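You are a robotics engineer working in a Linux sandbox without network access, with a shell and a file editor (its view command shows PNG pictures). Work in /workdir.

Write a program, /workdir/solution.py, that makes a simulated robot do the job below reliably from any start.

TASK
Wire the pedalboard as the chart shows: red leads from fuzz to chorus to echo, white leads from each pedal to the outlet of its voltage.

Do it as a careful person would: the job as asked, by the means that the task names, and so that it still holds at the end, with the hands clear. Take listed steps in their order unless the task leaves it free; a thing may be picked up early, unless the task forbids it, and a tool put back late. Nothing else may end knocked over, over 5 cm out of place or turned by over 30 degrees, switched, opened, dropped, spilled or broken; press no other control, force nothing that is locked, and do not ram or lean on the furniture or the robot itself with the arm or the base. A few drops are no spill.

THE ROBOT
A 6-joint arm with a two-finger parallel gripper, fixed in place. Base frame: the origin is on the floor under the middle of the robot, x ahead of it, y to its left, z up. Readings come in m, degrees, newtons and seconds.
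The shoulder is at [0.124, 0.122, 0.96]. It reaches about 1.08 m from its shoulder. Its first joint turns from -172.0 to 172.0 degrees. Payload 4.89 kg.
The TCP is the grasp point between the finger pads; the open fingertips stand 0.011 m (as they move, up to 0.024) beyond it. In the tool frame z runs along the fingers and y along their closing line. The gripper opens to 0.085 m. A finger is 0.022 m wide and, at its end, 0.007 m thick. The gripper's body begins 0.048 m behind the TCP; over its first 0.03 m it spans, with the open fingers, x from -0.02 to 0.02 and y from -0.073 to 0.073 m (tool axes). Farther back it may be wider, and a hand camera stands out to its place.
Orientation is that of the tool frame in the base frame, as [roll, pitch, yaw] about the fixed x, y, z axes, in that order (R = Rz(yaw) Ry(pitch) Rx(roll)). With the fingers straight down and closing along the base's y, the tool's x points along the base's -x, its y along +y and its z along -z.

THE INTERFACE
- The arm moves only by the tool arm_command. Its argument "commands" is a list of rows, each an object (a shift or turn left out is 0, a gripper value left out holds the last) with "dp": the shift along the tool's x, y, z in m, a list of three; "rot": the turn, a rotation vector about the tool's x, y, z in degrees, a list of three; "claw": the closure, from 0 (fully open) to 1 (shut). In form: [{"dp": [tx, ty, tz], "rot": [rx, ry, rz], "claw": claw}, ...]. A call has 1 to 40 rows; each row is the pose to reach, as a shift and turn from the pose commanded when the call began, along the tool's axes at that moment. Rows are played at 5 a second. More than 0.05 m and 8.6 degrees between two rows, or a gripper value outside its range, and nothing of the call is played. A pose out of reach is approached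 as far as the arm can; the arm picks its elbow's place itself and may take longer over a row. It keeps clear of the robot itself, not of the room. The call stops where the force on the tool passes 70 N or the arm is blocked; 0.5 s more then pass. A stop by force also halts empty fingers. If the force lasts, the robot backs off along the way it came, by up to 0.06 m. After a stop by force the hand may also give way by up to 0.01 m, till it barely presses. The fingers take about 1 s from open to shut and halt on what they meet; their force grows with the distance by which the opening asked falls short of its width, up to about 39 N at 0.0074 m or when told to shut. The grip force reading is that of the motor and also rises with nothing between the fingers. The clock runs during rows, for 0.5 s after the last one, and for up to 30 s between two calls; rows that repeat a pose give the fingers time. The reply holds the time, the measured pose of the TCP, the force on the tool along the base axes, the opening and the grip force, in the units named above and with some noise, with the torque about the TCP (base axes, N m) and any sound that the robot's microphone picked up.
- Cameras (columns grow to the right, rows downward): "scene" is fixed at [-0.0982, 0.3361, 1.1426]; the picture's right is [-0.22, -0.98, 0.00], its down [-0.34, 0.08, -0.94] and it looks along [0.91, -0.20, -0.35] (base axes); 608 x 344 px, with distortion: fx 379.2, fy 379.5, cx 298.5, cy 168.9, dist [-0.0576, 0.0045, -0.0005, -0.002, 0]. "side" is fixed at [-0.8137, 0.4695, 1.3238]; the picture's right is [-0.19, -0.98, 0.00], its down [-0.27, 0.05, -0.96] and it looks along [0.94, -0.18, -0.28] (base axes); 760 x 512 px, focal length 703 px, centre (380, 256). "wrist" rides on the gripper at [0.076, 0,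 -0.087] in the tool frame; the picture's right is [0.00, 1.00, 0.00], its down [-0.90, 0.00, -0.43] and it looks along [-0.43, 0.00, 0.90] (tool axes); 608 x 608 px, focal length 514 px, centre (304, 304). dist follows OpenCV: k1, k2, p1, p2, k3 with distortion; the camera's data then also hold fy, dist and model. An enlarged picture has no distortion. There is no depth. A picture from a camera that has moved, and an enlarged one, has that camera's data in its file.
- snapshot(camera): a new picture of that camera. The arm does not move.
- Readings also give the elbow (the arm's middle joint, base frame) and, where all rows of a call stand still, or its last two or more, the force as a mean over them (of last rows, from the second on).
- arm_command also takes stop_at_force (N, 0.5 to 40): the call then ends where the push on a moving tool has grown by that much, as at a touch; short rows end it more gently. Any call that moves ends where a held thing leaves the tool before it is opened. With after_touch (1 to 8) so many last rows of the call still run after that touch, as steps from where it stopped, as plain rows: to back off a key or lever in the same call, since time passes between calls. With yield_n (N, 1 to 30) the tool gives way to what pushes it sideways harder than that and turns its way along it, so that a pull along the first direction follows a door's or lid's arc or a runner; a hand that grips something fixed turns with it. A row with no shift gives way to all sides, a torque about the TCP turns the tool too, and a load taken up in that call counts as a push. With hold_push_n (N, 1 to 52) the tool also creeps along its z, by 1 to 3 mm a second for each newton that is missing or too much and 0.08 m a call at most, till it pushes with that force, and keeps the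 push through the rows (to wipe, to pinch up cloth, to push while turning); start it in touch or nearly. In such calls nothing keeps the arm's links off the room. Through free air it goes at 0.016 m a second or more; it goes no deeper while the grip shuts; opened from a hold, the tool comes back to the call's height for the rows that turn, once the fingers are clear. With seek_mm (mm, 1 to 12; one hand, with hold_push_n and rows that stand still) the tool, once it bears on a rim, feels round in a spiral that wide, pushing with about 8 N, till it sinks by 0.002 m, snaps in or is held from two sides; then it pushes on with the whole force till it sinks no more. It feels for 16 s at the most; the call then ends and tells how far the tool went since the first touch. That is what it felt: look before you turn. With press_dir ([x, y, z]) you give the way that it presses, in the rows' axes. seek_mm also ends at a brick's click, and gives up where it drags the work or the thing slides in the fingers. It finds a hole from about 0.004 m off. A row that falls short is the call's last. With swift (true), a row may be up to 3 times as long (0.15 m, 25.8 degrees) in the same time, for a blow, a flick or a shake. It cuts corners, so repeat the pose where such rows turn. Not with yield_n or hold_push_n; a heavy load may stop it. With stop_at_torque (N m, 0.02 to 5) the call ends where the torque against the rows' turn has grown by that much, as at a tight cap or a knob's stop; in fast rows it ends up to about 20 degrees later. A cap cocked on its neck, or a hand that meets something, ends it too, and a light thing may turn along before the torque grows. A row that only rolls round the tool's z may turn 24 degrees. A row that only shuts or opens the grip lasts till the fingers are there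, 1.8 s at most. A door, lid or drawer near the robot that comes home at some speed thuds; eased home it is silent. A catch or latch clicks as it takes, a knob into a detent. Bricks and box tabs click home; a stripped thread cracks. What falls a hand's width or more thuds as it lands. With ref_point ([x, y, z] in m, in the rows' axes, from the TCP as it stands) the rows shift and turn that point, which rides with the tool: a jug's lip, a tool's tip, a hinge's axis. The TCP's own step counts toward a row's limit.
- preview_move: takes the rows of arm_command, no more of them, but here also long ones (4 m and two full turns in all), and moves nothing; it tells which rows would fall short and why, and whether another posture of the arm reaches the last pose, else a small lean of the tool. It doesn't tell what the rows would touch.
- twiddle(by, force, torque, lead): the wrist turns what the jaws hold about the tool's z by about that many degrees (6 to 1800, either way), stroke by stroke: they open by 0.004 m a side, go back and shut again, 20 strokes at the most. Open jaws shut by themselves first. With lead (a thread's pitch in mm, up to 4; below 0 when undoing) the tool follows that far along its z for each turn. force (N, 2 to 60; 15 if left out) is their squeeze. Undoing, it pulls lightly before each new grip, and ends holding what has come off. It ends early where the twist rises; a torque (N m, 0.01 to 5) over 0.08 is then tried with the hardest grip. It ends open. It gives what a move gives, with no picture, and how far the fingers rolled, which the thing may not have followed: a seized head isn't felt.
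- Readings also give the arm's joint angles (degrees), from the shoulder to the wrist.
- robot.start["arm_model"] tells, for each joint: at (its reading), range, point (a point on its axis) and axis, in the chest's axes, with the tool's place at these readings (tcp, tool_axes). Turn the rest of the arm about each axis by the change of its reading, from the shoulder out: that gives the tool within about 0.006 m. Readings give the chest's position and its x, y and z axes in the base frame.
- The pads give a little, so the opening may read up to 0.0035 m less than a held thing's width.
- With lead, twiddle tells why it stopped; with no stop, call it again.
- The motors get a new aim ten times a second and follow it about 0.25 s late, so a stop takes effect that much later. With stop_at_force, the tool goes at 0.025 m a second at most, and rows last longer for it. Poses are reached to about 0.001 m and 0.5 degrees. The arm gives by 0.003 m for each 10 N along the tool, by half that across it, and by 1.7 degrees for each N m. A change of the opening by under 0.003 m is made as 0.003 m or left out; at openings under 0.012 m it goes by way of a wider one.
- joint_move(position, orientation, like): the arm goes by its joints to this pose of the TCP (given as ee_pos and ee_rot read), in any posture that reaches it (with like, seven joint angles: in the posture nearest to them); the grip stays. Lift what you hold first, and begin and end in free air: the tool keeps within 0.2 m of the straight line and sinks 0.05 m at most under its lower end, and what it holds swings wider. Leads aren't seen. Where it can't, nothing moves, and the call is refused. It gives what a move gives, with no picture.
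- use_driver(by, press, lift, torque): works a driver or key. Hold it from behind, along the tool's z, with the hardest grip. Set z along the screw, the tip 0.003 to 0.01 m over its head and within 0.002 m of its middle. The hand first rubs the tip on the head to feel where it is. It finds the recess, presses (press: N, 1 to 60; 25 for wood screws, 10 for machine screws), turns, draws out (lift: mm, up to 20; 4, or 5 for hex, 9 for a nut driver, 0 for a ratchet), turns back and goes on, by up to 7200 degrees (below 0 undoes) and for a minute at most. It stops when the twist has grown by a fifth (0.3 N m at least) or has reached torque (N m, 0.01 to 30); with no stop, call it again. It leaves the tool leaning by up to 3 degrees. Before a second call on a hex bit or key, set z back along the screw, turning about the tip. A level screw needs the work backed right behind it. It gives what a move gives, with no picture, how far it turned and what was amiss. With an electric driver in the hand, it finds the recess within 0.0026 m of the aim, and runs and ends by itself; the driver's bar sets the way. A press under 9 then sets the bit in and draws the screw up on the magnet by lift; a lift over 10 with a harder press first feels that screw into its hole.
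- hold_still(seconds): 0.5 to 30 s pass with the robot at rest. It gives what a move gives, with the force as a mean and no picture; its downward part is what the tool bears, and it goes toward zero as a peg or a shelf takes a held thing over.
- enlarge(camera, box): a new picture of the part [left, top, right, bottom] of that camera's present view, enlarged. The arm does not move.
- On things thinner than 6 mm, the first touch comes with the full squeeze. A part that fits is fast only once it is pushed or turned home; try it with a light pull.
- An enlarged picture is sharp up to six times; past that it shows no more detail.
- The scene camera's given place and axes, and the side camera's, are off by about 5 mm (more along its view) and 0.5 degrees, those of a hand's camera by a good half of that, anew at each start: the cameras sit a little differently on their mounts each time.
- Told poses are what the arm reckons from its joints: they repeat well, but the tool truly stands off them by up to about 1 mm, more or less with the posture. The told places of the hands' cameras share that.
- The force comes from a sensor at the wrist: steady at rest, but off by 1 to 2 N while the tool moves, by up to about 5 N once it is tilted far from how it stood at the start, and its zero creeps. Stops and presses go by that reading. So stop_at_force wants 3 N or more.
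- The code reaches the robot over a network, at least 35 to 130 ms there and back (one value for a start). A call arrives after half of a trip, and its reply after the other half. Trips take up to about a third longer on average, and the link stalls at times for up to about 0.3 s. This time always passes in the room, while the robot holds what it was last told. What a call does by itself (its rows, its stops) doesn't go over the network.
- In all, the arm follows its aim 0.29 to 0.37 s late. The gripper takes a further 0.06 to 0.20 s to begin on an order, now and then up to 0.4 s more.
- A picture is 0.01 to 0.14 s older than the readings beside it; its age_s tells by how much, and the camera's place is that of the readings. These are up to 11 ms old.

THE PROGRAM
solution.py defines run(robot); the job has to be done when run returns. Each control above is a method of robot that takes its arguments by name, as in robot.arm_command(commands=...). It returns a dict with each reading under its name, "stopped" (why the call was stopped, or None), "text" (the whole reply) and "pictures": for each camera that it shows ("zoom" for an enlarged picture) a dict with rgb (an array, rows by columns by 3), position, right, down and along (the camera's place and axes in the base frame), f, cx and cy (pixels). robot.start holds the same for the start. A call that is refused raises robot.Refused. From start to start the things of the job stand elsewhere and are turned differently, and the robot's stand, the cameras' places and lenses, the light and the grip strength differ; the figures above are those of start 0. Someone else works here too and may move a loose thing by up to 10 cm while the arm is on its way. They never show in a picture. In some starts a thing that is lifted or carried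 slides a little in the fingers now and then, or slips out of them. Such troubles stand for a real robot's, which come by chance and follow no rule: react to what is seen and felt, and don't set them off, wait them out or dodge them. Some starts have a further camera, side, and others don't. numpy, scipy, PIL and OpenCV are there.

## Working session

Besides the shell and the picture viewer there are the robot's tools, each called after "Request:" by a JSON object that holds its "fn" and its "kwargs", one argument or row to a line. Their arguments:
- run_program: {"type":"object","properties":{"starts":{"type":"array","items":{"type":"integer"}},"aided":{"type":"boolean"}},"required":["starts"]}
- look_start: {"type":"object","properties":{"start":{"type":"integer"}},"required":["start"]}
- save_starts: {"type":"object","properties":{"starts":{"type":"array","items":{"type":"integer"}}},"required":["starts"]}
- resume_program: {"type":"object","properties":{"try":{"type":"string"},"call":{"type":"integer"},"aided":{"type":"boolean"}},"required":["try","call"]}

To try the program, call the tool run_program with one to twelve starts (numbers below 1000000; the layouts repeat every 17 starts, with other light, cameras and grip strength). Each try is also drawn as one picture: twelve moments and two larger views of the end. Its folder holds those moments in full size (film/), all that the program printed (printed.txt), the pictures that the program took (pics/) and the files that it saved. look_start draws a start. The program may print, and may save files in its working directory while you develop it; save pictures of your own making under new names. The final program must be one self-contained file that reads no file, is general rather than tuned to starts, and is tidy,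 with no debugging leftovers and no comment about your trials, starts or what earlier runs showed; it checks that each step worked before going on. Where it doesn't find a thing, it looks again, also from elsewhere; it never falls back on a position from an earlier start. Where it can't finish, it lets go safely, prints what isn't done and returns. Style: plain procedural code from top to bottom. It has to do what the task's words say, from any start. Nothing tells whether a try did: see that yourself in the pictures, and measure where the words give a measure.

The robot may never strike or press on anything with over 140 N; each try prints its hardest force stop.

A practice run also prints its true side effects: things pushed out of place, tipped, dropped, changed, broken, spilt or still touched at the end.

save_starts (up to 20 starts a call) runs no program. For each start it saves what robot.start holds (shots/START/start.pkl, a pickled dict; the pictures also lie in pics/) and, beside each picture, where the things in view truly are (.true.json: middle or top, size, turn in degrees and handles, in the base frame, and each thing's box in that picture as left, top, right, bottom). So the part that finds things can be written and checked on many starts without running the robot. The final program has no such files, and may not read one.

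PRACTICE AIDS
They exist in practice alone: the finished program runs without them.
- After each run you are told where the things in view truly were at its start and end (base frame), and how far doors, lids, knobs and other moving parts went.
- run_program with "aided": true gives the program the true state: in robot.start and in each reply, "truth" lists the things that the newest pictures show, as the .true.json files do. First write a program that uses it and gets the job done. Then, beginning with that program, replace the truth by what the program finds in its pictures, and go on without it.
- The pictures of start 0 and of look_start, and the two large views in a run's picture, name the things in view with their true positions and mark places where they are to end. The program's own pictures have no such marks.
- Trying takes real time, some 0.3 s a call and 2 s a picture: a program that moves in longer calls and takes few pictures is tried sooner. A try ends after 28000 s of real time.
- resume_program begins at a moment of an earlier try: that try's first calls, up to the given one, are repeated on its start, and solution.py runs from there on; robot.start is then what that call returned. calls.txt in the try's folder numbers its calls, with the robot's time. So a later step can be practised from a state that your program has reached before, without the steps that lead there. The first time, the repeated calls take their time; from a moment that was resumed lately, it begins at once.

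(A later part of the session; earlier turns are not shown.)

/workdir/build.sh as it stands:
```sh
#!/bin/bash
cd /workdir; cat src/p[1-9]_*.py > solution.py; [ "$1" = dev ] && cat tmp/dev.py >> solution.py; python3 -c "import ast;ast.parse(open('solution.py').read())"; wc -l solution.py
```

```bash
cd /workdir && ./build.sh && wc -l solution.py && sed -n 1,480p solution.py
```

```text
1333 solution.py
1333 solution.py
"""Wire a pedalboard: two red patch leads from pedal to pedal, three white leads to the power supply."""
import itertools
from types import SimpleNamespace as Record

import cv2
import numpy as np
from scipy import ndimage
from scipy.optimize import least_squares
from scipy.spatial.transform import Rotation

UP = np.array([0.0, 0.0, 1.0])
BENCH_HEIGHT = 0.74
CAMERA_IN_TOOL = np.array([0.076, 0.0, -0.087])
FINGER_TIP, FINGER_HALF, FINGER_THICKNESS = 0.024, 0.011, 0.007
STIFFNESS = 3300.0
CARRY_HEIGHT, ARCH_HEIGHT = 0.058, 0.18
SWING, LEAN = 7.5, 28
HOME_GAP = 0.002
BARE = 4
DROOP = 0.12

# The pedalboard, in its own frame: x along the row of boxes from fuzz to echo, y into the
# boxes from the mouths of the jacks, z up from the bench. The bench ends at a wall beyond the echo,
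# which is at least so far along x, and at least that margin beyond the leads as they are laid out.
BOXES = {"fuzz": -0.213, "supply": -0.071, "chorus": 0.071, "echo": 0.213}
JACK_PITCH = 0.036
JACK_HEIGHT = 0.041
BOX_TOP = 0.066
FRAME_HALF, STRIP_HALF, MAP_MIDDLE = 0.292, 0.35, -0.04
WALL_LEAST, WALL_MARGIN = 0.40, 0.11
JACKS = [(box, k) for box in BOXES for k in (-1, 0, 1)]

# The leads. Places on a plug count from the middle of its body toward its tip; back is where the
# cable leaves it, and length is that of the cable between the two plugs. A plug enters its jack
# lightly till it is catch short of home, and bears on the jack's end from the force firm on.
LEADS = {
    "red": Record(count=2, radius=0.0065, half=0.018, back=0.029, pin=0.029, cable=0.0023, length=0.333,
                  catch=0.012, firm=12.0),
    "white": Record(count=3, radius=0.0057, half=0.013, back=0.024, pin=0.0085, cable=0.0018, length=0.431,
                    catch=0.0045, firm=9.0),
}


# ---------------------------------------------------------------- geometry and pictures

def heading(yaw):
    return np.array([np.cos(np.radians(yaw)), np.sin(np.radians(yaw)), 0.0])


def wrap(angle):
    return (angle + 180.0) % 360.0 - 180.0


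def tool_axes(angles):
    """Tool frame for (yaw, pitch, roll): the camera looks toward yaw, pitch leans the fingers that way."""
    yaw, pitch, roll = angles
    return Rotation.from_euler("ZXY", [yaw, roll, -pitch], degrees=True).as_matrix() * [-1, 1, -1]


def board_axes(board):
    return np.column_stack([heading(board.yaw - 90), heading(board.yaw), UP])


def from_board(board, points):
    return np.asarray(points, float) @ board_axes(board).T + board.origin


def to_board(board, points):
    return (np.asarray(points, float) - board.origin) @ board_axes(board)


def jack_place(jack):
    return np.array([BOXES[jack[0]] + jack[1] * JACK_PITCH, 0.0, JACK_HEIGHT])


def make_view(picture, mount=np.zeros(6)):
    """A picture with its camera; mount is the camera's shift and turn from its told place."""
    axes = np.column_stack([picture["right"], picture["down"], picture["along"]])
    return Record(picture=picture, rgb=np.ascontiguousarray(picture["rgb"]),
                  position=np.asarray(picture["position"]) + axes @ mount[:3],
                  axes=axes @ Rotation.from_rotvec(mount[3:]).as_matrix(),
                  f=picture["f"], centre=np.array([picture["cx"], picture["cy"]]) - 0.5,
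                  k1=picture["dist"][0] if "dist" in picture else 0.0)


def project(view, points):
    local = (np.asarray(points, float) - view.position) @ view.axes
    flat = np.clip(local[..., :2] / np.maximum(local[..., 2:], 1e-6), -1.5, 1.5)
    return view.centre + view.f * flat * (1 + view.k1 * (flat ** 2).sum(-1, keepdims=True))


def sample(image, pixels):
    """The image at these pixel places, 0 outside it."""
    pixels = np.asarray(pixels, np.float32)
    rows = pixels.reshape(-1, pixels.shape[-2], 2)
    values = np.concatenate([cv2.remap(image, rows[i:i + 30000], None, cv2.INTER_LINEAR)
                             for i in range(0, len(rows), 30000)])
    return values.reshape(pixels.shape[:-1] + image.shape[2:])


def plane(origin, first, second, columns, rows):
    return origin + np.asarray(columns)[None, :, None] * first + np.asarray(rows)[:, None, None] * second


def pedal_colours(rgb):
    hue, sat, val = cv2.split(cv2.cvtColor(rgb, cv2.COLOR_RGB2HSV))
    masks = [(hue >= 5) & (hue <= 18) & (sat > 150), (hue >= 55) & (hue <= 88) & (sat > 80),
             (hue >= 98) & (hue <= 118) & (sat > 155)]
    return (np.dstack(masks) & (val > 45)[..., None]).astype(np.float32)


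def find_board_roughly(views):
    """The board whose orange, green and blue tops best fit all the views, or None."""
    cell = 0.005
    xs, ys = np.arange(-0.2, 1.4, cell), np.arange(-1.2, 1.2, cell)
    grid = plane(UP * (BENCH_HEIGHT + BOX_TOP - 0.01), np.eye(3)[0], np.eye(3)[1], xs, ys)
    colour = np.zeros(grid.shape, np.float32)
    for view in views:
        pixels = project(view, grid)
        tops = cv2.GaussianBlur(sample(pedal_colours(view.rgb), pixels), (0, 0), 5)
        colour += tops - 0.6 * cv2.GaussianBlur(tops, (0, 0), 12)
    best = Record(score=0.0)
    for yaw in np.arange(-120.0, 120.0, 1.5):
        fits = []
        for k, box in enumerate(("fuzz", "chorus", "echo")):
            shift = (heading(yaw - 90) * BOXES[box] + heading(yaw) * 0.06)[:2] / cell
            fits.append(cv2.warpAffine(np.ascontiguousarray(colour[..., k]), np.c_[np.eye(2), -shift],
                                       (len(xs), len(ys))))
        score = np.cbrt(np.prod(np.maximum(fits, 0), axis=0))
        row, column = np.unravel_index(score.argmax(), score.shape)
        if score[row, column] > best.score:
            best = Record(score=score[row, column], yaw=yaw, origin=np.array([xs[column], ys[row], BENCH_HEIGHT]))
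    return best if best.score > 0.2 else None


# ---------------------------------------------------------------- the arm

class Trouble(Exception):
    """A step did not work out; the caller may look again and retry."""


def arm_pose(model, joints):
    """Place and axes of the tool at these joint angles, how the joints move it, and where they are."""
    turn, shift, axes, points = np.eye(3), np.zeros(3), [], []
    for angle, zero, point, axis in zip(joints, model["at"], model["point"], model["axis"]):
        axes.append(turn @ axis)
        points.append(turn @ point + shift)
        turn = turn @ cv2.Rodrigues(np.radians(angle - zero) * np.array(axis, float))[0]
        shift = points[-1] - turn @ point
    place = turn @ model["tcp"] + shift
    rates = np.vstack([np.cross(axes, place - np.array(points)).T, np.array(axes).T])
    return place + model["chest"], turn @ np.array(model["tool_axes"]).T, rates, np.array(points) + model["chest"]


def off_wall(job, place, axes, joint_places):
    """Whether wrist, hand and camera stay short of the wall at the bench's end."""
    parts = np.vstack([joint_places[4:], place - 0.25 * axes[:, 2], place + axes @ CAMERA_IN_TOOL])
    return job.board is None or np.all(to_board(job.board, parts)[:, 0] + [0.08, 0.06, 0.07, 0.07, 0.03] < job.wall)


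def reachable(job, place, angles):
    """Whether the arm takes this pose in its usual posture, well within its joints' ranges and off the wall."""
    model = job.model
    bearing = np.degrees(np.arctan2(place[1], place[0]))
    joints = np.array([bearing - 15, 15, 0, 100, 115, 90, bearing - 15 - angles[0]], float)
    axes = tool_axes(angles)
    for _ in range(25):
        now, now_axes, rates, joint_places = arm_pose(model, joints)
        miss = np.r_[place - now, cv2.Rodrigues(axes @ now_axes.T)[0].ravel()]
        if np.linalg.norm(miss) < 1e-3:
            low, high = np.array(model["range"], float).T
            spare = np.array([4, 4, -1, 4, 4, 4, 3])
            return bool(np.all((joints > low + spare) & (joints < high - spare)) and joints[3] > 16
                        and 25 < joints[5] < 155 and off_wall(job, place, axes, joint_places))
        step = np.degrees(rates.T @ np.linalg.solve(rates @ rates.T + 1e-4 * np.eye(6), miss))
        joints += step * min(1.0, 25 / np.abs(step).max())
    return False


def note(job, reply):
    job.reply = reply
    job.snap |= any(line.startswith("heard") and "snap" in line for line in reply.get("text", "").splitlines())
    job.place = np.array(reply["ee_pos"], float)
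    job.axes = Rotation.from_euler("xyz", reply["ee_rot"], degrees=True).as_matrix()
    yaw, roll, pitch = Rotation.from_matrix(job.axes * [-1, 1, -1]).as_euler("ZXY", degrees=True)
    wrist = reply["joint angles"][0] - reply["joint angles"][6]
    job.angles = np.array([wrist + wrap(yaw - wrist), -pitch, roll])
    return reply


def move(job, *poses, step=0.04, opening=None, settle=0, **options):
    """Go through the poses (place, angles) in straight lines. Returns why it stopped early, or None."""
    path, last = [], (job.place, job.angles)
    for place, angles in poses:
        place, angles = np.array(place, float), np.array(angles, float)
        count = int(max(np.linalg.norm(place - last[0]) / step, np.abs(angles - last[1]).sum() / 7.5)) + 1
        path += [(last[0] + (place - last[0]) * k / count, last[1] + (angles - last[1]) * k / count)
                 for k in range(1, count + 1)]
        last = (place, angles)
    path += [last] * settle
    origin, axes = job.place, job.axes
    for first in range(0, len(path), 36):
        part = path[first:first + 36]
        rows = [{"dp": (axes.T @ (place - origin)).tolist(),
                 "rot": Rotation.from_matrix(axes.T @ tool_axes(angles)).as_rotvec(degrees=True).tolist()}
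                for place, angles in part]
        if opening is not None:
            rows = [dict(row, claw=1 - opening / 0.085) for row in rows]
        stopped = note(job, job.robot.arm_command(commands=rows, **options))["stopped"]
        if stopped:
            return stopped
        origin, axes = part[-1][0], tool_axes(part[-1][1])
    return None


def travel(job, pose, opening=None, height=0.15):
    """Take the empty hand to a pose, over everything on the bench."""
    place, angles = pose
    level = BENCH_HEIGHT + height
    ways = [(job.place + UP * (level - job.place[2]), job.angles)] if job.place[2] < level - 0.005 else []
    if ways and move(job, *ways):
        raise Trouble("the hand met something on its way up")
    ways = [(place + UP * (level - place[2]), angles)] if place[2] < level - 0.005 else []
    if move(job, *ways, pose, opening=opening, settle=3):
        raise Trouble("the hand met something on its way")


def look(job, box=None):
    if box is None:
        return make_view(job.robot.snapshot(camera="wrist")["pictures"]["wrist"], job.mount)
    return make_view(job.robot.enlarge(camera="wrist", box=list(box))["pictures"]["zoom"], job.mount)


def camera_pose(target, distance, yaw, pitch, raised=0.0):
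    """Tool pose from which the hand camera sees target, so many degrees above the middle of its picture."""
    axes = tool_axes((yaw, pitch, 0))
    slant = np.radians(25.5 - raised)
    sight = axes @ [-np.sin(slant), 0, np.cos(slant)]
    return target - distance * sight - axes @ CAMERA_IN_TOOL, np.array([yaw, pitch, 0.0])


def swung(pose, axis, angle, pivot=None):
    """The pose after turning the hand about an axis through the pivot, or else through its camera."""
    place, angles = pose
    pivot = place + tool_axes(angles) @ CAMERA_IN_TOOL if pivot is None else pivot
    turn = Rotation.from_rotvec(axis * angle, degrees=True).as_matrix()
    yaw, roll, pitch = Rotation.from_matrix(turn @ tool_axes(angles) * [-1, 1, -1]).as_euler("ZXY", degrees=True)
    return pivot + turn @ (place - pivot), np.array([angles[0] + wrap(yaw - angles[0]), -pitch, roll])


def overhead_pose(job, board, front):
    """A pose high over the bench that shows the strip so far before the board, with room to swing."""
    target = from_board(board, [MAP_MIDDLE, -front, 0])
    for _ in range(12):
        for pitch in (-10, -3, 4, 11):
            pose = camera_pose(target, 0.6, board.yaw, pitch, 8)
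            if all(reachable(job, *swung(pose, heading(board.yaw), angle)) for angle in (-SWING, SWING)):
                return pose
        target = target * [0.94, 0.94, 1]
    raise Trouble("no view of the bench is within reach")


def new_job(robot):
    start = robot.start
    job = Record(robot=robot, model=dict(start["arm_model"], chest=np.array(start["chest position"], float)),
                 mount=np.zeros(6), board=None, wall=WALL_LEAST, tops=None, wires=[], seated={}, allowed={},
                 ghosts=[], spoilt=[], held=None, rest=None, snap=False, stalls=0, misses=0, relays=0)
    note(job, start)
    return job


# ---------------------------------------------------------------- the pedalboard

def fit_outlines(views, board):
    """Shift and turn the board till the three pedals' outlines cover their colours in the views."""
    pictures = [(view, pedal_colours(view.rgb)) for view in views]
    corners = np.array(list(itertools.product((-0.055, 0.055), (0.0, 0.13), (0.022, BOX_TOP))))

    def moved(change):
        return Record(yaw=board.yaw + change[2], origin=from_board(board, [change[0], change[1], 0]))

    def cover(change):
        total = 0.0
        for (view, colours), (k, box) in itertools.product(pictures, enumerate(("fuzz", "chorus", "echo"))):
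            outline = project(view, from_board(moved(change), corners + [BOXES[box], 0, 0]))
            mask = np.zeros(colours.shape[:2], np.uint8)
            cv2.fillConvexPoly(mask, cv2.convexHull(np.int32(outline * 16)), 1, shift=4)
            total += colours[..., k][mask > 0].sum() - 0.15 * np.count_nonzero(mask)
        return total

    best = np.zeros(3)
    for size in (0.02, 0.01, 0.005, 0.002):
        steps = np.vstack([np.zeros(3), np.eye(3), -np.eye(3)]) * [size, size, 200 * size]
        for _ in range(6):
            choice = int(np.argmax([cover(best + step) for step in steps]))
            best = best + steps[choice]
            if choice == 0:
                break
    return moved(best)


def roundness(patch, cell, radius):
    """For each place in the patch: how much of the disc round it is made of concentric rings."""
    reach = int(radius / cell)
    ring = (np.hypot(*np.mgrid[-reach:reach + 1, -reach:reach + 1]) * cell / 0.0005).astype(int)
    rings = [np.float32(ring == k) for k in range(int(radius / 0.0005))]
    patch = np.sqrt(patch.astype(np.float32))
    sums = [cv2.filter2D(patch, -1, kernel) for kernel in rings]
    disc = sum(rings)
    flat = sum(sums) ** 2 / disc.sum()
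    explained = sum(total ** 2 / kernel.sum() for total, kernel in zip(sums, rings)) - flat
    spread = cv2.filter2D(patch ** 2, -1, disc) - flat
    return explained.sum(-1) / (spread.sum(-1) + 0.05 * disc.sum())


def peak(scores, near, reach):
    """Highest score within reach of the cell near, and its place to a fraction of a cell."""
    low = np.maximum(np.array(near) - reach, 1)
    high = np.minimum(np.array(near) + reach + 1, np.array(scores.shape) - 1)
    part = scores[low[0]:high[0], low[1]:high[1]]
    row, column = np.unravel_index(part.argmax(), part.shape) + low
    place = []
    for index, (a, b, c) in ((row, scores[row - 1:row + 2, column]), (column, scores[row, column - 1:column + 2])):
        place.append(index + np.clip(0.5 * (a - c) / min(a - 2 * b + c, -1e-9), -0.5, 0.5))
    return float(scores[row, column]), place


def spot_jacks(job, picture, box, doubt, radius=0.0095):
    """Where the picture shows the empty jacks of this box, as (picture, jack, pixel) sightings."""
    board, view, cell = job.board, make_view(picture, job.mount), 0.00025
    rim = doubt + radius + 0.003
    xs = BOXES[box] + np.arange(-JACK_PITCH - rim, JACK_PITCH + rim, cell)
    zs = JACK_HEIGHT + np.arange(-rim, rim, cell)
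    grid = plane(board.origin, board_axes(board)[:, 0], UP, xs, zs)
    scores = roundness(sample(view.rgb, project(view, grid)), cell, radius)
    offsets = {(box, k): round((k + 1) * JACK_PITCH / cell) for k in (-1, 0, 1) if (box, k) not in job.seated}
    widened = cv2.dilate(scores, np.ones((5, 5)))
    together = sum((np.roll(widened, -offset, axis=1) for offset in offsets.values()), np.zeros(scores.shape))
    row, column = np.rint(peak(together, [int(rim / cell)] * 2, int(doubt / cell))[1]).astype(int)
    sightings = []
    for jack, offset in offsets.items():
        score, (z, x) = peak(scores, [row, column + offset], 8)
        if score > 0.35:
            sightings.append((picture, jack, project(view, from_board(board, [xs[0] + x * cell, 0, zs[0] + z * cell]))))
    return sightings


def adjust(job, sightings):
    """Fit the board's place and, till the wiring begins, the hand camera's seat. Returns the usual miss in pixels."""
    board, seat_doubt = job.board, np.repeat([0.003, 0.004], 3) * (0.01 if job.seated else 1)
    seat_guess = job.mount * bool(job.seated)

    def moved(x):
        return Record(origin=board.origin + x[:3], yaw=board.yaw + np.degrees(x[3]))

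    def misses(x):
        views = {id(picture): make_view(picture, x[4:]) for picture, _, _ in sightings}
        gaps = [project(views[id(picture)], from_board(moved(x), jack_place(jack))) - pixel
                for picture, jack, pixel in sightings]
        return np.r_[np.ravel(gaps), (x[4:] - seat_guess) / seat_doubt,
                     (moved(x).origin[2] - BENCH_HEIGHT) / 0.0007, x[3] / 0.05]

    fit = least_squares(misses, np.r_[np.zeros(4), job.mount], x_scale=0.001)
    fit = least_squares(misses, fit.x, loss="soft_l1", x_scale=0.001)
    job.board, job.mount = moved(fit.x), fit.x[4:]
    return float(np.median(np.abs(fit.fun[:2 * len(sightings)])))


def label(job, picture, jack):
    """The lettering over a jack, as a small grey picture."""
    view = make_view(picture, job.mount)
    grid = plane(from_board(job.board, jack_place(jack)), board_axes(job.board)[:, 0], UP,
                 np.arange(-0.016, 0.016, 0.0003), np.arange(0.009, 0.023, 0.0003))
    return sample(view.rgb, project(view, grid)).min(-1).astype(np.float32)


def survey_faces(job):
    """Look at each box's face from close by and refine the board. Returns the labels that were read."""
    shots, sightings = [], []
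    tours = [("chorus", 0, 28, 0.29), ("echo", 22, 30, 0.20), ("chorus", -30, 15, 0.18), ("chorus", 0, 32, 0.19),
             ("supply", 30, 15, 0.18), ("supply", 0, 32, 0.19), ("fuzz", -22, 30, 0.20)]
    for box, turn, pitch, distance in tours:
        target = from_board(job.board, jack_place((box, 0)))
        poses = [camera_pose(target, distance, job.board.yaw + turn * share, pitch - less)
                 for less in (0, 10, -10) for share in (1, 0, -1)]
        pose = next((pose for pose in poses if reachable(job, *pose)), None)
        if pose is not None:
            travel(job, pose, opening=0.085, height=0.12)
            shots.append((look(job).picture, box))
            sightings += spot_jacks(job, *shots[-1], 0.014 if sightings or job.wires else 0.03)
            if len(sightings) >= 2:
                adjust(job, sightings)
    for doubt in (0.014, 0.004):
        sightings = [sighting for shot in shots for sighting in spot_jacks(job, *shot, doubt)]
        if len({jack[0] for _, jack, _ in sightings}) < 2 or adjust(job, sightings) > 1.5:
            raise Trouble("the jacks are not where the pedals seem to be")
    job.tops = None
    return {(box, k): label(job, picture, (box, k)) for picture, box in shots for k in (-1, 0, 1)}


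def find_board(job, closely):
    """Find the pedalboard with the fixed camera or by sweeping the hand camera, and measure it closely if asked."""
    for bearing in (None, 15, -25, 55, -65):
        views = [make_view(job.robot.snapshot(camera="scene")["pictures"]["scene"])]
        if bearing is not None:
            travel(job, (0.5 * heading(bearing) + UP * (BENCH_HEIGHT + 0.5), (bearing, 0, 0)), opening=0.085)
            views.append(look(job))
        board = find_board_roughly(views)
        for _ in range(3):
            if board is None:
                break
            travel(job, overhead_pose(job, board, 0.0), opening=0.085)
            view = look(job)
            before, board = board, find_board_roughly([view])
            if board is not None and np.linalg.norm(board.origin - before.origin) < 0.08:
                board.origin[2] = job.board.origin[2] if job.wires else BENCH_HEIGHT
                job.board = fit_outlines([view], board)
                try:
                    return survey_faces(job) if closely else None
                except Trouble as trouble:
                    print(trouble)
                    break
    raise Trouble("the pedalboard was not found")


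def follow_board(job, views):
    """Where the board stands, by the pattern of its boxes' tops as first seen; None if that is not found near by."""
    board, cell, corner = job.board, 0.0008, np.array([-0.285, 0.003])
    grid = plane(board.origin + BOX_TOP * UP, *board_axes(board).T[:2],
                 np.arange(corner[0], -corner[0], cell), np.arange(corner[1], 0.05, cell))
    greys = [np.log(np.float32(view.rgb).mean(-1) + 20) for view in views]
    tops = sum(sample(grey - cv2.GaussianBlur(grey, (0, 0), 10), project(view, grid)) for view, grey in zip(views, greys))
    job.tops = tops if job.tops is None else job.tops
    warp = np.eye(2, 3, dtype=np.float32)
    try:
        for blur in (6, 2.5, 0.8):
            match, warp = cv2.findTransformECC(*[cv2.GaussianBlur(image, (0, 0), blur) for image in (job.tops, tops)],
                                               warp, cv2.MOTION_EUCLIDEAN, (3, 40, 1e-5), None, 1)
    except cv2.error:
        return None
    shift = corner + cell * (warp @ np.r_[-corner / cell, 1])
    turn = np.degrees(np.arctan2(warp[1, 0], warp[0, 0]))
    return Record(origin=from_board(board, np.r_[shift, 0]), yaw=board.yaw + turn) if match > 0.6 else None


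def plan_wiring(labels):
    """The wires to lay, each a colour and two jacks, from the labels: OUT to the next IN, like voltage to like."""
    if len(labels) < len(JACKS):
        raise Trouble("not all labels could be read")
    pedals = ("fuzz", "chorus", "echo")

    def width(jack):
        ink = labels[jack][4:-4].max(0)
        return np.ptp(np.nonzero(ink > (ink.min() + ink.max()) / 2)[0])

    def likeness(pedal, k):
        return cv2.matchTemplate(labels["supply", k], labels[pedal, 0][3:-3, 4:-4], cv2.TM_CCOEFF_NORMED).max()

    out = {pedal: max((-1, 1), key=lambda k: width((pedal, k))) for pedal in pedals}
    outlets = max(itertools.permutations((-1, 0, 1)), key=lambda order: sum(map(likeness, pedals, order)))
    outlet = dict(zip(pedals, outlets))
    return ([Record(colour="red", jacks=[(a, out[a]), (b, -out[b])]) for a, b in zip(pedals, pedals[1:])]
            + [Record(colour="white", jacks=[(pedal, 0), ("supply", outlet[pedal])]) for pedal in pedals[::-1]])


# ---------------------------------------------------------------- the leads

def bench_map(board, views, centre, size, cell):
    """Views taken from one spot, redrawn as one view straight down, with masks of the red and white leads."""
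    axes = board_axes(board) * [1, -1, -1]
    position = np.mean([view.position for view in views], axis=0)
    corner = np.r_[centre[:2], board.origin[2] + 0.005] - axes[:, :2] @ size / 2
    grid = plane(corner, axes[:, 0], axes[:, 1], np.arange(0, size[0], cell), np.arange(0, size[1], cell))
    local = (corner - position) @ axes
    top = Record(position=position, axes=axes, f=local[2] / cell, centre=-local[:2] / cell, k1=0.0, cell=cell)
    blocked = np.zeros(grid.shape[:2], np.uint8)
    corners = from_board(board, list(itertools.product((-FRAME_HALF, FRAME_HALF), (-0.002, 0.15), (0.0, 0.022)))
                         + list(itertools.product((-0.27, 0.27), (-0.002, 0.13), (BOX_TOP + 0.002,))))
    cv2.fillConvexPoly(blocked, cv2.convexHull(np.int32(project(top, corners))), 1)
    top.rgb, inside = np.zeros(grid.shape, np.uint8), np.zeros(grid.shape[:2], np.float32)
```

```bash
cd /workdir && sed -n 480,900p solution.py
```

```text
    top.rgb, inside = np.zeros(grid.shape, np.uint8), np.zeros(grid.shape[:2], np.float32)
    ratio = np.ones(grid.shape[:2], np.float32)
    for view in views:
        pixels = project(view, grid)
        rgb = sample(view.rgb, pixels)
        margin = np.minimum(pixels, np.array(view.rgb.shape[1::-1]) - 1 - pixels).min(-1).astype(np.float32)
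        pale = cv2.GaussianBlur(rgb.min(-1), (0, 0), 0.6)
        usable = (margin > 0) & (blocked == 0) & (redness(rgb) < 0.2)
        ground = np.where(usable, pale, np.median(pale[usable]) if usable.any() else 1).astype(np.uint8)
        ground = cv2.medianBlur(ground, int(0.02 / cell) * 2 + 1)
        better = margin > inside
        top.rgb[better], inside[better] = rgb[better], margin[better]
        ratio[better] = (pale / np.maximum(ground, 40.0))[better]
    top.seen = (inside > 1) & (blocked == 0)
    rise = ratio - 1
    crest = cv2.dilate(rise, square(0.002, cell))
    edges = cv2.dilate(cv2.morphologyEx(cv2.GaussianBlur(rise, (0, 0), 0.0005 / cell), cv2.MORPH_GRADIENT,
                                        square(0.0007, cell)), square(0.006, cell))
    white = np.clip((rise - 0.07) / (np.clip(crest, 0.28, 0.9) - 0.07), 0, 1) * np.clip(edges / 0.06 - 1, 0, 1)
    top.masks = {"red": np.float32(redness(top.rgb)), "white": np.float32(white)}
    top.clutter = np.float32((np.maximum(*top.masks.values()) > 0.5) & top.seen)
    return top


def keep_to_bench(top, board):
    """Find the bench's wooden front edge; blank the masks on wood, beyond that edge and at the wall, which count as taken."""
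    red, green, blue = cv2.split(cv2.GaussianBlur(top.rgb, (0, 0), 0.6).astype(np.float32))
    wood = np.clip((np.minimum(red - blue, 3 * (green - blue)) / (red + 15) - 0.15) / 0.15, 0, 1)
    along, inward = board_axes(board).T[:2]
    ys, slopes = np.arange(-0.326, -0.15, 0.002), np.arange(-0.3, 0.3, 0.005)
    lines = np.array([plane(board.origin, along + slope * inward, inward, np.arange(-0.35, 0.35, 0.01), ys) for slope in slopes])
    profiles = sample(wood, project(top, lines)).mean(-1)
    steps = profiles[:, 3:] - profiles[:, :-3]
    slope, row = np.unravel_index(steps.argmax(), steps.shape)
    corner = to_board(board, unproject(top, np.zeros(2), board.origin[2]))
    y, x = np.indices(wood.shape) * np.array([-top.cell, top.cell])[:, None, None] + corner[1::-1, None, None]
    bench = (x < WALL_LEAST + 0.03) & ((y > ys[row + 2] + slopes[slope] * x) | (steps.max() < 0.2))
    top.masks = {"red": top.masks["red"] * bench, "white": top.masks["white"] * bench * (1 - wood ** 2)}
    top.clutter = np.float32((np.maximum(*top.masks.values()) > 0.5) & top.seen | ~bench)
    return top


def square(reach, cell):
    return np.ones((round(reach / cell) * 2 + 1,) * 2, np.uint8)


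def redness(rgb):
    red, green, blue = cv2.split(cv2.GaussianBlur(rgb, (0, 0), 0.6).astype(np.float32))
    return np.clip(((red - green - np.maximum(green - blue, 0)) / (red + 15) - 0.12) / 0.45, 0, 1)


def plug_pattern(colour):
    """Points in a plug's own plane, and weights that add up to 1 where a mask shows just that plug."""
    lead = LEADS[colour]
    x, y = np.mgrid[-0.036:0.03:0.001, -0.0105:0.0106:0.00075].reshape(2, -1)
    y_off, front = np.abs(y), x - lead.half
    parts = [((np.abs(x) < lead.half) & (y_off < lead.radius), 0.8),
             ((x < -lead.half) & (x > -lead.back - 0.008) & (y_off < lead.cable), 0.2),
             ((np.abs(x) < lead.half) & (y_off > lead.radius) & (y_off < lead.radius + 0.003), -0.3),
             ((x < -lead.half - 0.002) & (x > -lead.back) & (y_off > 0.005) & (y_off < 0.008), -0.12),
             ((front > 0) & (front < 0.007) & (y_off < lead.radius) & (y_off > 0.003 * (colour == "white")), -0.3),
             ((front > 0.012) & (front < 0.017) & (y_off < 0.003), -0.12)]
    weights = sum(part * share / max(part.sum(), 1) for part, share in parts)
    return np.c_[x, y][weights != 0], weights[weights != 0]


def fit_plug(top, colour, place, yaw, reach):
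    """The plug that fits the mask best near this place and heading."""
    points, weights = plug_pattern(colour)
    lead, sight = LEADS[colour], place - top.position
    bulge = np.sqrt(np.maximum(lead.radius ** 2 - points[:, 1] ** 2, 0)) * abs(sight @ heading(yaw) / sight[2])
    points[:, 0] += bulge * np.clip(points[:, 0] / lead.half, -1, 1)
    points[:, 1] *= np.hypot(1, sight @ heading(yaw + 90) / sight[2])
    best = np.array([place[0], place[1], yaw])
    for size in (reach, reach / 2, reach / 4, reach / 8, reach / 16):
        tries = best + np.array(list(itertools.product((0, -1, 1), repeat=3))) * [size, size, 3000 * size]
        ahead = np.array([heading(angle) for angle in tries[:, 2]])[:, None]
        spots = (np.c_[tries[:, :2], np.full(len(tries), place[2])][:, None]
                 + points[:, :1] * ahead + points[:, 1:] * np.cross(UP, ahead))
        scores = np.minimum(1.4 * sample(top.masks[colour], project(top, spots)), 1) @ weights
        best = tries[scores.argmax()]
    return Record(colour=colour, place=np.r_[best[:2], place[2]], yaw=wrap(best[2]), score=float(scores.max()), jack=None)


def find_plugs(top, board, colour, ghosts=()):
    """The likely loose plugs of one colour, best first. ghosts are places where what looks like one isn't."""
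    coarse = 0.0014
    mask = cv2.resize(np.minimum(1.4 * top.masks[colour], 1) * top.seen, None, fx=top.cell / coarse,
                      fy=top.cell / coarse, interpolation=cv2.INTER_AREA)
    points, weights = plug_pattern(colour)
    yaws, scores = np.arange(0, 360, 10), []
    for yaw in yaws:
        spots = (points[:, :1] * heading(yaw) + points[:, 1:] * heading(yaw + 90)) @ top.axes[:, :2]
        kernel = np.zeros((57, 57), np.float32)
        np.add.at(kernel, tuple(np.rint(spots[:, ::-1] / coarse + 28).astype(int).T), weights)
        scores.append(cv2.filter2D(mask, -1, kernel, borderType=cv2.BORDER_CONSTANT))
    best, which, plugs = np.max(scores, axis=0), np.argmax(scores, axis=0), []
    for ghost in ghosts:
        cv2.circle(best, np.int32(project(top, ghost) * top.cell / coarse).tolist(), 8, 0, -1)
    for _ in range(2 * LEADS[colour].count + 6):
        row, column = np.unravel_index(best.argmax(), best.shape)
        if best[row, column] < 0.42:
            break
        cv2.circle(best, (int(column), int(row)), 6, 0, -1)
        place = unproject(top, (np.array([column, row]) + 0.5) * coarse / top.cell - 0.5,
                          board.origin[2] + LEADS[colour].radius)
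        plugs.append(fit_plug(top, colour, place, yaws[which[row, column]], 0.002))
    kept = []
    for plug in sorted(plugs, key=lambda plug: -plug.score):
        gaps = [plug.place - other.place for other in kept]
        if plug.score > 0.5 and all(abs(gap @ heading(other.yaw)) > 1.6 * LEADS[colour].half
                                    or abs(gap @ heading(other.yaw + 90)) > 0.009 for gap, other in zip(gaps, kept)):
            kept.append(plug)
    return kept


def unproject(view, pixel, height):
    sight = view.axes @ np.r_[(pixel - view.centre) / view.f, 1]
    return view.position + sight * (height - view.position[2]) / sight[2]


def seated_plug(board, colour, jack):
    return Record(colour=colour, place=from_board(board, jack_place(jack) - [0, LEADS[colour].half, 0]),
                  yaw=board.yaw, score=1.0, jack=jack)


def cable_root(plug):
    return plug.place - LEADS[plug.colour].back * heading(plug.yaw)


def trace(top, board, plug, ends, length):
    """Follow the cable out of a plug. Returns {index of an end: (cost, path)}, under None how far it shows."""
    lead, stride = LEADS[plug.colour], 0.004
    other = top.masks["white" if plug.colour == "red" else "red"]
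    own = cv2.GaussianBlur(top.masks[plug.colour], (0, 0), 0.0007 / top.cell)
    likely = np.where(top.seen, np.maximum(own, 0.6 * cv2.dilate(other, np.ones((3, 3)))), 0.35).astype(np.float32)
    turns = np.array([-24, -16, -10, -6, -3, 0, 3, 6, 10, 16, 24.0])
    floor, root = board.origin[2] + lead.cable, cable_root(plug)
    places = root + np.array([-0.001, 0, 0.001])[:, None] * heading(plug.yaw + 90)
    yaws, costs = np.full(3, plug.yaw + 180), np.zeros(3)
    history, best_costs, arrivals = [(places, None)], [0.0], {}
    for count in range(1, int(length / stride) + 10):
        fall = min(count * stride / (DROOP if plug.jack else 0.03), 1)
        height = root[2] + (floor - root[2]) * fall ** 2 * (3 - 2 * fall)
        parents = np.repeat(np.arange(len(yaws)), len(turns))
        yaws = (yaws[:, None] + turns).ravel()
        drop = np.clip(height - places[0, 2], -0.9 * stride, 0.9 * stride)
        run = np.sqrt(stride ** 2 - drop ** 2)
        ahead = np.c_[run * np.cos(np.radians(yaws)), run * np.sin(np.radians(yaws)), np.full(len(yaws), drop)]
        places = places[parents] + ahead
        shown = sample(likely, project(top, np.stack([places, places - ahead / 2], axis=1)))
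        costs = (costs[:, None] + (turns / 9) ** 2).ravel() + 4 * ((1 - shown) ** 2).sum(1)
        order = np.argsort(costs)
        order = order[costs[order] < costs[order[0]] + 45]
        keys = (np.floor(places[order, :2] / 0.0009) @ [1e7, 1e3]) + np.floor(yaws[order] % 360 / 3)
        order = order[np.sort(np.unique(keys, return_index=True)[1])][:700]
        places, yaws, costs = places[order], yaws[order], costs[order]
        history.append((places, parents[order]))
        best_costs.append(costs[0])
        for index, end in enumerate(ends):
            if end is plug or count * stride < 0.6 * length:
                continue
            gap = (cable_root(end) - places)[:, :2]
            along, aside = gap @ heading(end.yaw)[:2], gap @ heading(end.yaw + 90)[:2]
            surplus = (count * stride + along - length) / (0.008 if plug.jack else 0.003)
            total = (costs + (aside / 0.001) ** 2 + (wrap(yaws - end.yaw) / 12) ** 2 + 8 * np.log1p(surplus ** 2 / 4)
                     + (best_costs[-1] / count + 0.3) * max(length / stride - count, 0)
                     + 1e4 * ((along < 0) | (along > stride)))
            if total.min() < arrivals.get(index, (500,))[0]:
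                arrivals[index] = (total.min(), count, total.argmin())
    lost = np.nonzero(np.array(best_costs[6:]) - best_costs[:-6] > 22)[0]
    arrivals[None] = (0.0, lost[0] + 2 if len(lost) else int(length / stride), 0)
    paths = {}
    for index, (cost, count, state) in arrivals.items():
        path = []
        for places, parents in history[count::-1]:
            path.append(places[state])
            state = None if parents is None else parents[state]
        paths[index] = (cost, np.array(path[::-1]))
    return paths


def pair_plugs(top, board, colour, seated, loose, wanted):
    """Sort the plugs of one colour into leads: records of two plugs, the path between them and a margin of trust.

    seated are plugs whose other end is still loose; where their cable can't be followed, they take a plug that is
    left over. An end that is not found is None."""
    lost, length = 170.0, LEADS[colour].length
    plugs = seated + loose[:2 * wanted - len(seated) + 3]
    traces = [trace(top, board, plug, plugs, length) for plug in plugs]
    links = {}
    for a, b in itertools.permutations(range(len(plugs)), 2):
        ways = [(*traces[a][b], True)] if b in traces[a] else []
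        if plugs[a].jack and plugs[b].score > 0.7 and np.linalg.norm(cable_root(plugs[a]) - cable_root(plugs[b])) < length:
            ways.append((lost - 35, traces[b][None][1][::-1], False))
        if ways and not plugs[b].jack:
            cost, path, whole = min(ways, key=lambda way: way[0])
            cost += 80 * (2 - plugs[a].score - plugs[b].score)
            if (b, a) not in links or cost < links[b, a].cost:
                links.pop((b, a), None)
                links[a, b] = Record(plugs=[plugs[a], plugs[b]], cost=cost, path=path, whole=whole)
    for a, plug in enumerate(plugs):
        links[a, None] = Record(plugs=[plug, None], cost=lost + 80 * (1 - plug.score), path=traces[a][None][1], whole=False)
    choices = []
    for count in range(wanted + 1):
        for choice in itertools.combinations(links, count):
            used = [index for link in choice for index in link if index is not None]
            if len(set(used)) == len(used) and set(range(len(seated))) <= set(used):
                choices.append((sum(links[link].cost for link in choice) + (wanted - count) * (lost + 40), choice))
    least, best = min(choices, key=lambda choice: choice[0])
    for link in best:
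        links[link].margin = min((cost for cost, choice in choices if link not in choice), default=np.inf) - least
    return [links[link] for link in best]


# ---------------------------------------------------------------- looking

def zoom(job, left, top, size):
    """An enlarged square of the hand camera's view, given in shares of the picture's width."""
    width = job.robot.start["pictures"]["wrist"]["rgb"].shape[1]
    return look(job, [round(share * width) for share in (left, top, left + size, top + size)])


def survey(job):
    """Map the bench before the board from above, and follow the board if it has moved."""
    for attempt in range(3):
        board, views = job.board, []
        pose = overhead_pose(job, board, 0.16)
        for angle, left in ((SWING, 0.375), (-SWING, 0.0)):
            travel(job, swung(pose, heading(board.yaw), angle), opening=0.085)
            views.append(zoom(job, left, 0.02, 0.625))
        seen = follow_board(job, views)
        if seen is not None:
            if np.linalg.norm(seen.origin - board.origin) > 0.0012 or abs(seen.yaw - board.yaw) > 0.3:
                job.board = seen
            job.solids = solids(job)
            top = bench_map(job.board, views, from_board(job.board, [MAP_MIDDLE, -0.11, 0]), np.array([1.0, 0.44]), 0.0007)
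            return keep_to_bench(top, job.board)
        print("the pedalboard has been moved")
        find_board(job, closely=attempt > 0)
    raise Trouble("the pedalboard does not stay in its place")


def wall_place(top, board):
    """How far along the board the wall is at least, by the leads as they are laid out."""
    plugs = [plug for colour, lead in LEADS.items() for plug in find_plugs(top, board, colour)[:2 * lead.count]]
    return max([WALL_LEAST] + [to_board(board, plug.place)[0] + WALL_MARGIN for plug in plugs if plug.score > 0.78])


def close_look(job, place, yaw, lean=0):
    """Map a hand's breadth round a plug from close above, or leaning about the plug's axis by so many degrees."""
    bearing = np.degrees(np.arctan2(place[1], place[0]))
    for share, facing, pitch in itertools.product((1, 0.5, 0), (yaw, bearing), (-8, 2, 12, 22, 32)):
        pose = swung(camera_pose(place, 0.26, facing, pitch, 12), heading(yaw), share * lean, place)
        if hand_fits(job, *pose, 0.04, headroom=0.0):
            travel(job, pose, opening=0.04, height=0.12)
            view = zoom(job, 0.27, 0.09, 0.46)
            centre = unproject(view, project(view, place), job.board.origin[2])
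            return bench_map(job.board, [view], centre, np.array([0.16, 0.16]), 0.00035)
    raise Trouble("no close view is within reach")


def look_at_plug(job, end, lean=0):
    """A close map of a loose plug, and the plug as it shows there, or None."""
    top = close_look(job, end.place, end.yaw, lean)
    near = [plug for plug in find_plugs(top, job.board, end.colour)
            if np.linalg.norm(plug.place - end.place) < 0.01 and abs(wrap(plug.yaw - end.yaw)) < 25]
    return top, min(near, key=lambda plug: np.linalg.norm(plug.place - end.place), default=None)


def measure_tilt(job, end, top):
    """Add views from both sides to the one from above, and tell from them how the plug tilts and how high it lies."""
    lead, ahead, side = LEADS[end.colour], heading(end.yaw), heading(end.yaw + 90)
    slants, shifts = [[0, 0.05]], [[0, 0]]
    for view, plug in [(top, end)] + [look_at_plug(job, end, lean) for lean in (LEAN, -LEAN)]:
        if plug is end or (plug and plug.score > 0.7):
            sight = view.position - end.place
            slants.append([1, sight @ side / sight[2]])
            shifts.append([(plug.place - end.place) @ side, np.tan(np.radians(plug.yaw - end.yaw))])
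    (aside, turn), (sink, slope) = np.linalg.lstsq(slants, shifts, rcond=None)[0]
    tilt = np.arctan(slope) * (not -0.11 < slope < 0.04)
    resting = lead.radius * (np.cos(tilt) - 1) + lead.half * abs(np.sin(tilt))
    rise = -sink - 0.001 if -sink > resting + 0.0028 else resting
    sight = top.position - end.place
    end.place = end.place + aside * side + rise * (UP + ahead * (sight @ ahead) / sight[2])
    end.yaw, end.tilt = end.yaw + np.degrees(turn), np.degrees(tilt)


def seat_gap(top, board, colour, jack):
    """How far the plug in this jack stands out from home; infinite where no plug shows in it."""
    home, inward = seated_plug(board, colour, jack), heading(board.yaw)
    hidden = 0.6 * np.maximum(*top.masks.values())
    top = Record(**dict(vars(top), masks={colour: np.maximum(top.masks[colour], hidden)}))
    fits = [fit_plug(top, colour, home.place - out * inward, board.yaw, 0.002)
            for out in np.arange(0, LEADS[colour].pin + 0.003, 0.005)]
    best = max(fits, key=lambda plug: plug.score)
    aside, along, _ = to_board(board, best.place) - to_board(board, home.place)
    return -along if best.score > 0.55 and abs(aside) < 0.005 else np.inf


def close_gap(job, colour, jack):
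    """The gap as seen from close above, and from the sides if a cable or a shadow may hide the plug."""
    gap = np.inf
    for lean in (0, LEAN, -LEAN):
        if gap > max(job.allowed[jack], HOME_GAP):
            top = close_look(job, seated_plug(job.board, colour, jack).place, job.board.yaw, lean)
            gap = min(gap, seat_gap(top, job.board, colour, jack))
    return gap


def far_jack(wire, jack):
    return wire.jacks[1 - wire.jacks.index(jack)]


def turning(path):
    """By how many degrees a cable turns left along its path."""
    steps = np.diff(path, axis=0)
    yaws = np.degrees(np.unwrap(np.arctan2(steps[:, 1], steps[:, 0])))
    return yaws[-1] - yaws[0]


def loose_ends(job, top, wire):
    """The loose plugs with which this wire might go on.

    Each has the cable's path from that plug on, and a heading counted in the turns that leave the cable uncurled."""
    board, colour = job.board, wire.colour
    open_wires = [other for other in job.wires if other.colour == colour and not set(other.jacks) <= set(job.seated)]
    dangling = [seated_plug(board, colour, jack) for other in open_wires for jack in other.jacks if jack in job.seated]
    anchor = next((jack for jack in wire.jacks if jack in job.seated), None)
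    jack = far_jack(wire, anchor) if anchor else max(wire.jacks, key=lambda jack: jack_place(jack)[0])
    side = np.sign(jack_place(far_jack(wire, jack))[0] - jack_place(jack)[0])
    ghosts = [from_board(board, jack_place(taken) - [0, out, 0])
              for taken in job.seated if job.seated[taken] == colour for out in (0.005, 0.015, 0.025, 0.035)]
    loose, ends = find_plugs(top, board, colour, ghosts + job.ghosts), []
    for lead in pair_plugs(top, board, colour, dangling, loose, len(open_wires)):
        if lead.plugs[0].jack != anchor:
            continue
        for plug, other, path in ((*lead.plugs, lead.path), (*lead.plugs[::-1], lead.path[::-1])):
            found = plug is not None
            if not found:
                ahead = path[0] - path[min(5, len(path) - 1)]
                yaw = np.degrees(np.arctan2(ahead[1], ahead[0]))
                plug = Record(colour=colour, place=path[0] + 0.05 * heading(yaw), yaw=yaw, jack=None)
            if not plug.jack:
                natural = turning(path) - 180 * side if anchor and lead.whole and job.stalls < 3 else 0.0
                turn = natural + wrap(board.yaw - plug.yaw - natural)
                ends.append(Record(colour=colour, place=plug.place, yaw=board.yaw - turn, tilt=0.0, jack=jack, path=path,
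                                   anchor=other if anchor else None, found=found, whole=lead.whole, margin=lead.margin))
    return ends


def room_round(top, end, points):
    """How far these points are from anything on the bench but this end of a lead and its cable."""
    lead, others = LEADS[end.colour], np.uint8(top.clutter)
    outline = np.vstack([end.place + (lead.half + lead.pin) * heading(end.yaw), cable_root(end)])
    for line, width in ((outline, 2 * lead.radius), (end.path, 2 * lead.cable)):
        cv2.polylines(others, [np.int32(project(top, line))], False, 0, int((width + 0.004) / top.cell))
    return sample(cv2.distanceTransform(1 - others, cv2.DIST_L2, 3) * top.cell, project(top, points))


# ---------------------------------------------------------------- grips

def solids(job):
    """Points along the edges of what the hand must keep off: frame, boxes, knobs, chart and seated plugs."""
    points = []
    for half, front, back, height in ((FRAME_HALF, 0, 0.15, 0.022), (0.27, 0, 0.13, BOX_TOP), (0.255, 0.03, 0.11, 0.084),
                                      *[(0.33, 0.15 + 0.2 * height, 0.25, height) for height in np.arange(0.03, 0.34, 0.05)]):
        points += [(x, front, height) for x in np.arange(-half, half, 0.005)]
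        points += [(x, y, height) for x in (-half, half) for y in np.arange(front, back, 0.005)]
    for jack, colour in job.seated.items():
        points += [jack_place(jack) + [x, -y, 0.004] for x in (-0.005, 0.005)
                   for y in np.arange(0, LEADS[colour].half + LEADS[colour].back + 0.01, 0.005)]
    return from_board(job.board, points)


def hand_fits(job, place, angles, opening, headroom=0.12):
    """Whether the hand keeps clear at this pose, and the arm reaches both it and the air above it."""
    x, y, z = ((job.solids - place) @ tool_axes(angles)).T
    up = FINGER_TIP - z
    wide = opening / 2 + np.interp(up, [0, 0.02, 0.037, 0.05, 0.09], [0.01, 0.017, 0.019, 0.035, 0.059])
    deep = np.interp(up, [0.037, 0.045, 0.09, 0.1], [0.014, 0.023, 0.023, 0.045])
    fingers = (up > -0.004) & (np.abs(y) < wide) & (np.abs(x) < deep)
    camera = (up > 0.082) & (np.abs(y) < 0.05) & (x > 0) & (x < 0.11)
    return not np.any(fingers | camera) and reachable(job, place, angles) and reachable(job, place + headroom * UP, angles)


def tip_depth(angles, opening=0.0):
    """How far the lowest corner of the fingers lies under the TCP."""
    return np.abs(tool_axes(angles)[2]) @ [FINGER_HALF, opening / 2 + FINGER_THICKNESS, FINGER_TIP]


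def grip_pose(job, spot, angles, opening=0.0):
    """The pose in which the fingers stand on the bench with their middle line through this spot."""
    along = tool_axes(angles)[:, 2]
    level = job.board.origin[2] + tip_depth(angles, opening)
    return spot + along * (level - spot[2]) / along[2], np.array(angles, float)


def covered(top, spot, yaw, radius, opening):
    """How many square millimetres of leads lie where the open fingers come down on both sides of this spot."""
    side = np.arange(radius + 0.0008 + 2 * top.cell, opening / 2 + FINGER_THICKNESS + 0.002, 0.0005)
    grid = plane(spot, heading(yaw), heading(yaw + 90), np.arange(-0.0125, 0.0126, 0.0005), np.r_[-side, side])
    return sample(top.clutter, project(top, grid)).sum() / 4


def spoilt(job, place):
    return any(np.linalg.norm((place - other)[:2]) < 0.012 for other in job.spoilt)


def plug_grip(job, top, end):
    """A grip on the plug's body with which it can be set into its jack, or None. Without a map it ignores cables."""
    lead, bench = LEADS[end.colour], job.board.origin[2]
    if not end.found or spoilt(job, end.place):
        return None
    jack = seated_plug(job.board, end.colour, end.jack)
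    axis = -tool_axes((end.yaw, -end.tilt, 0))[:, 0]
    for pitch in (3, 11, 19, 27):
        at_jack, angles = grip_pose(job, np.r_[jack.place[:2], bench + lead.radius], (jack.yaw, pitch, 0))
        if not reachable(job, at_jack + (JACK_HEIGHT + 0.01) * UP + 0.01 * heading(jack.yaw), angles):
            continue
        for play, along in itertools.product((0.011, 0.006), np.arange(lead.half - 0.016, 0.003 - lead.half, -0.003)):
```

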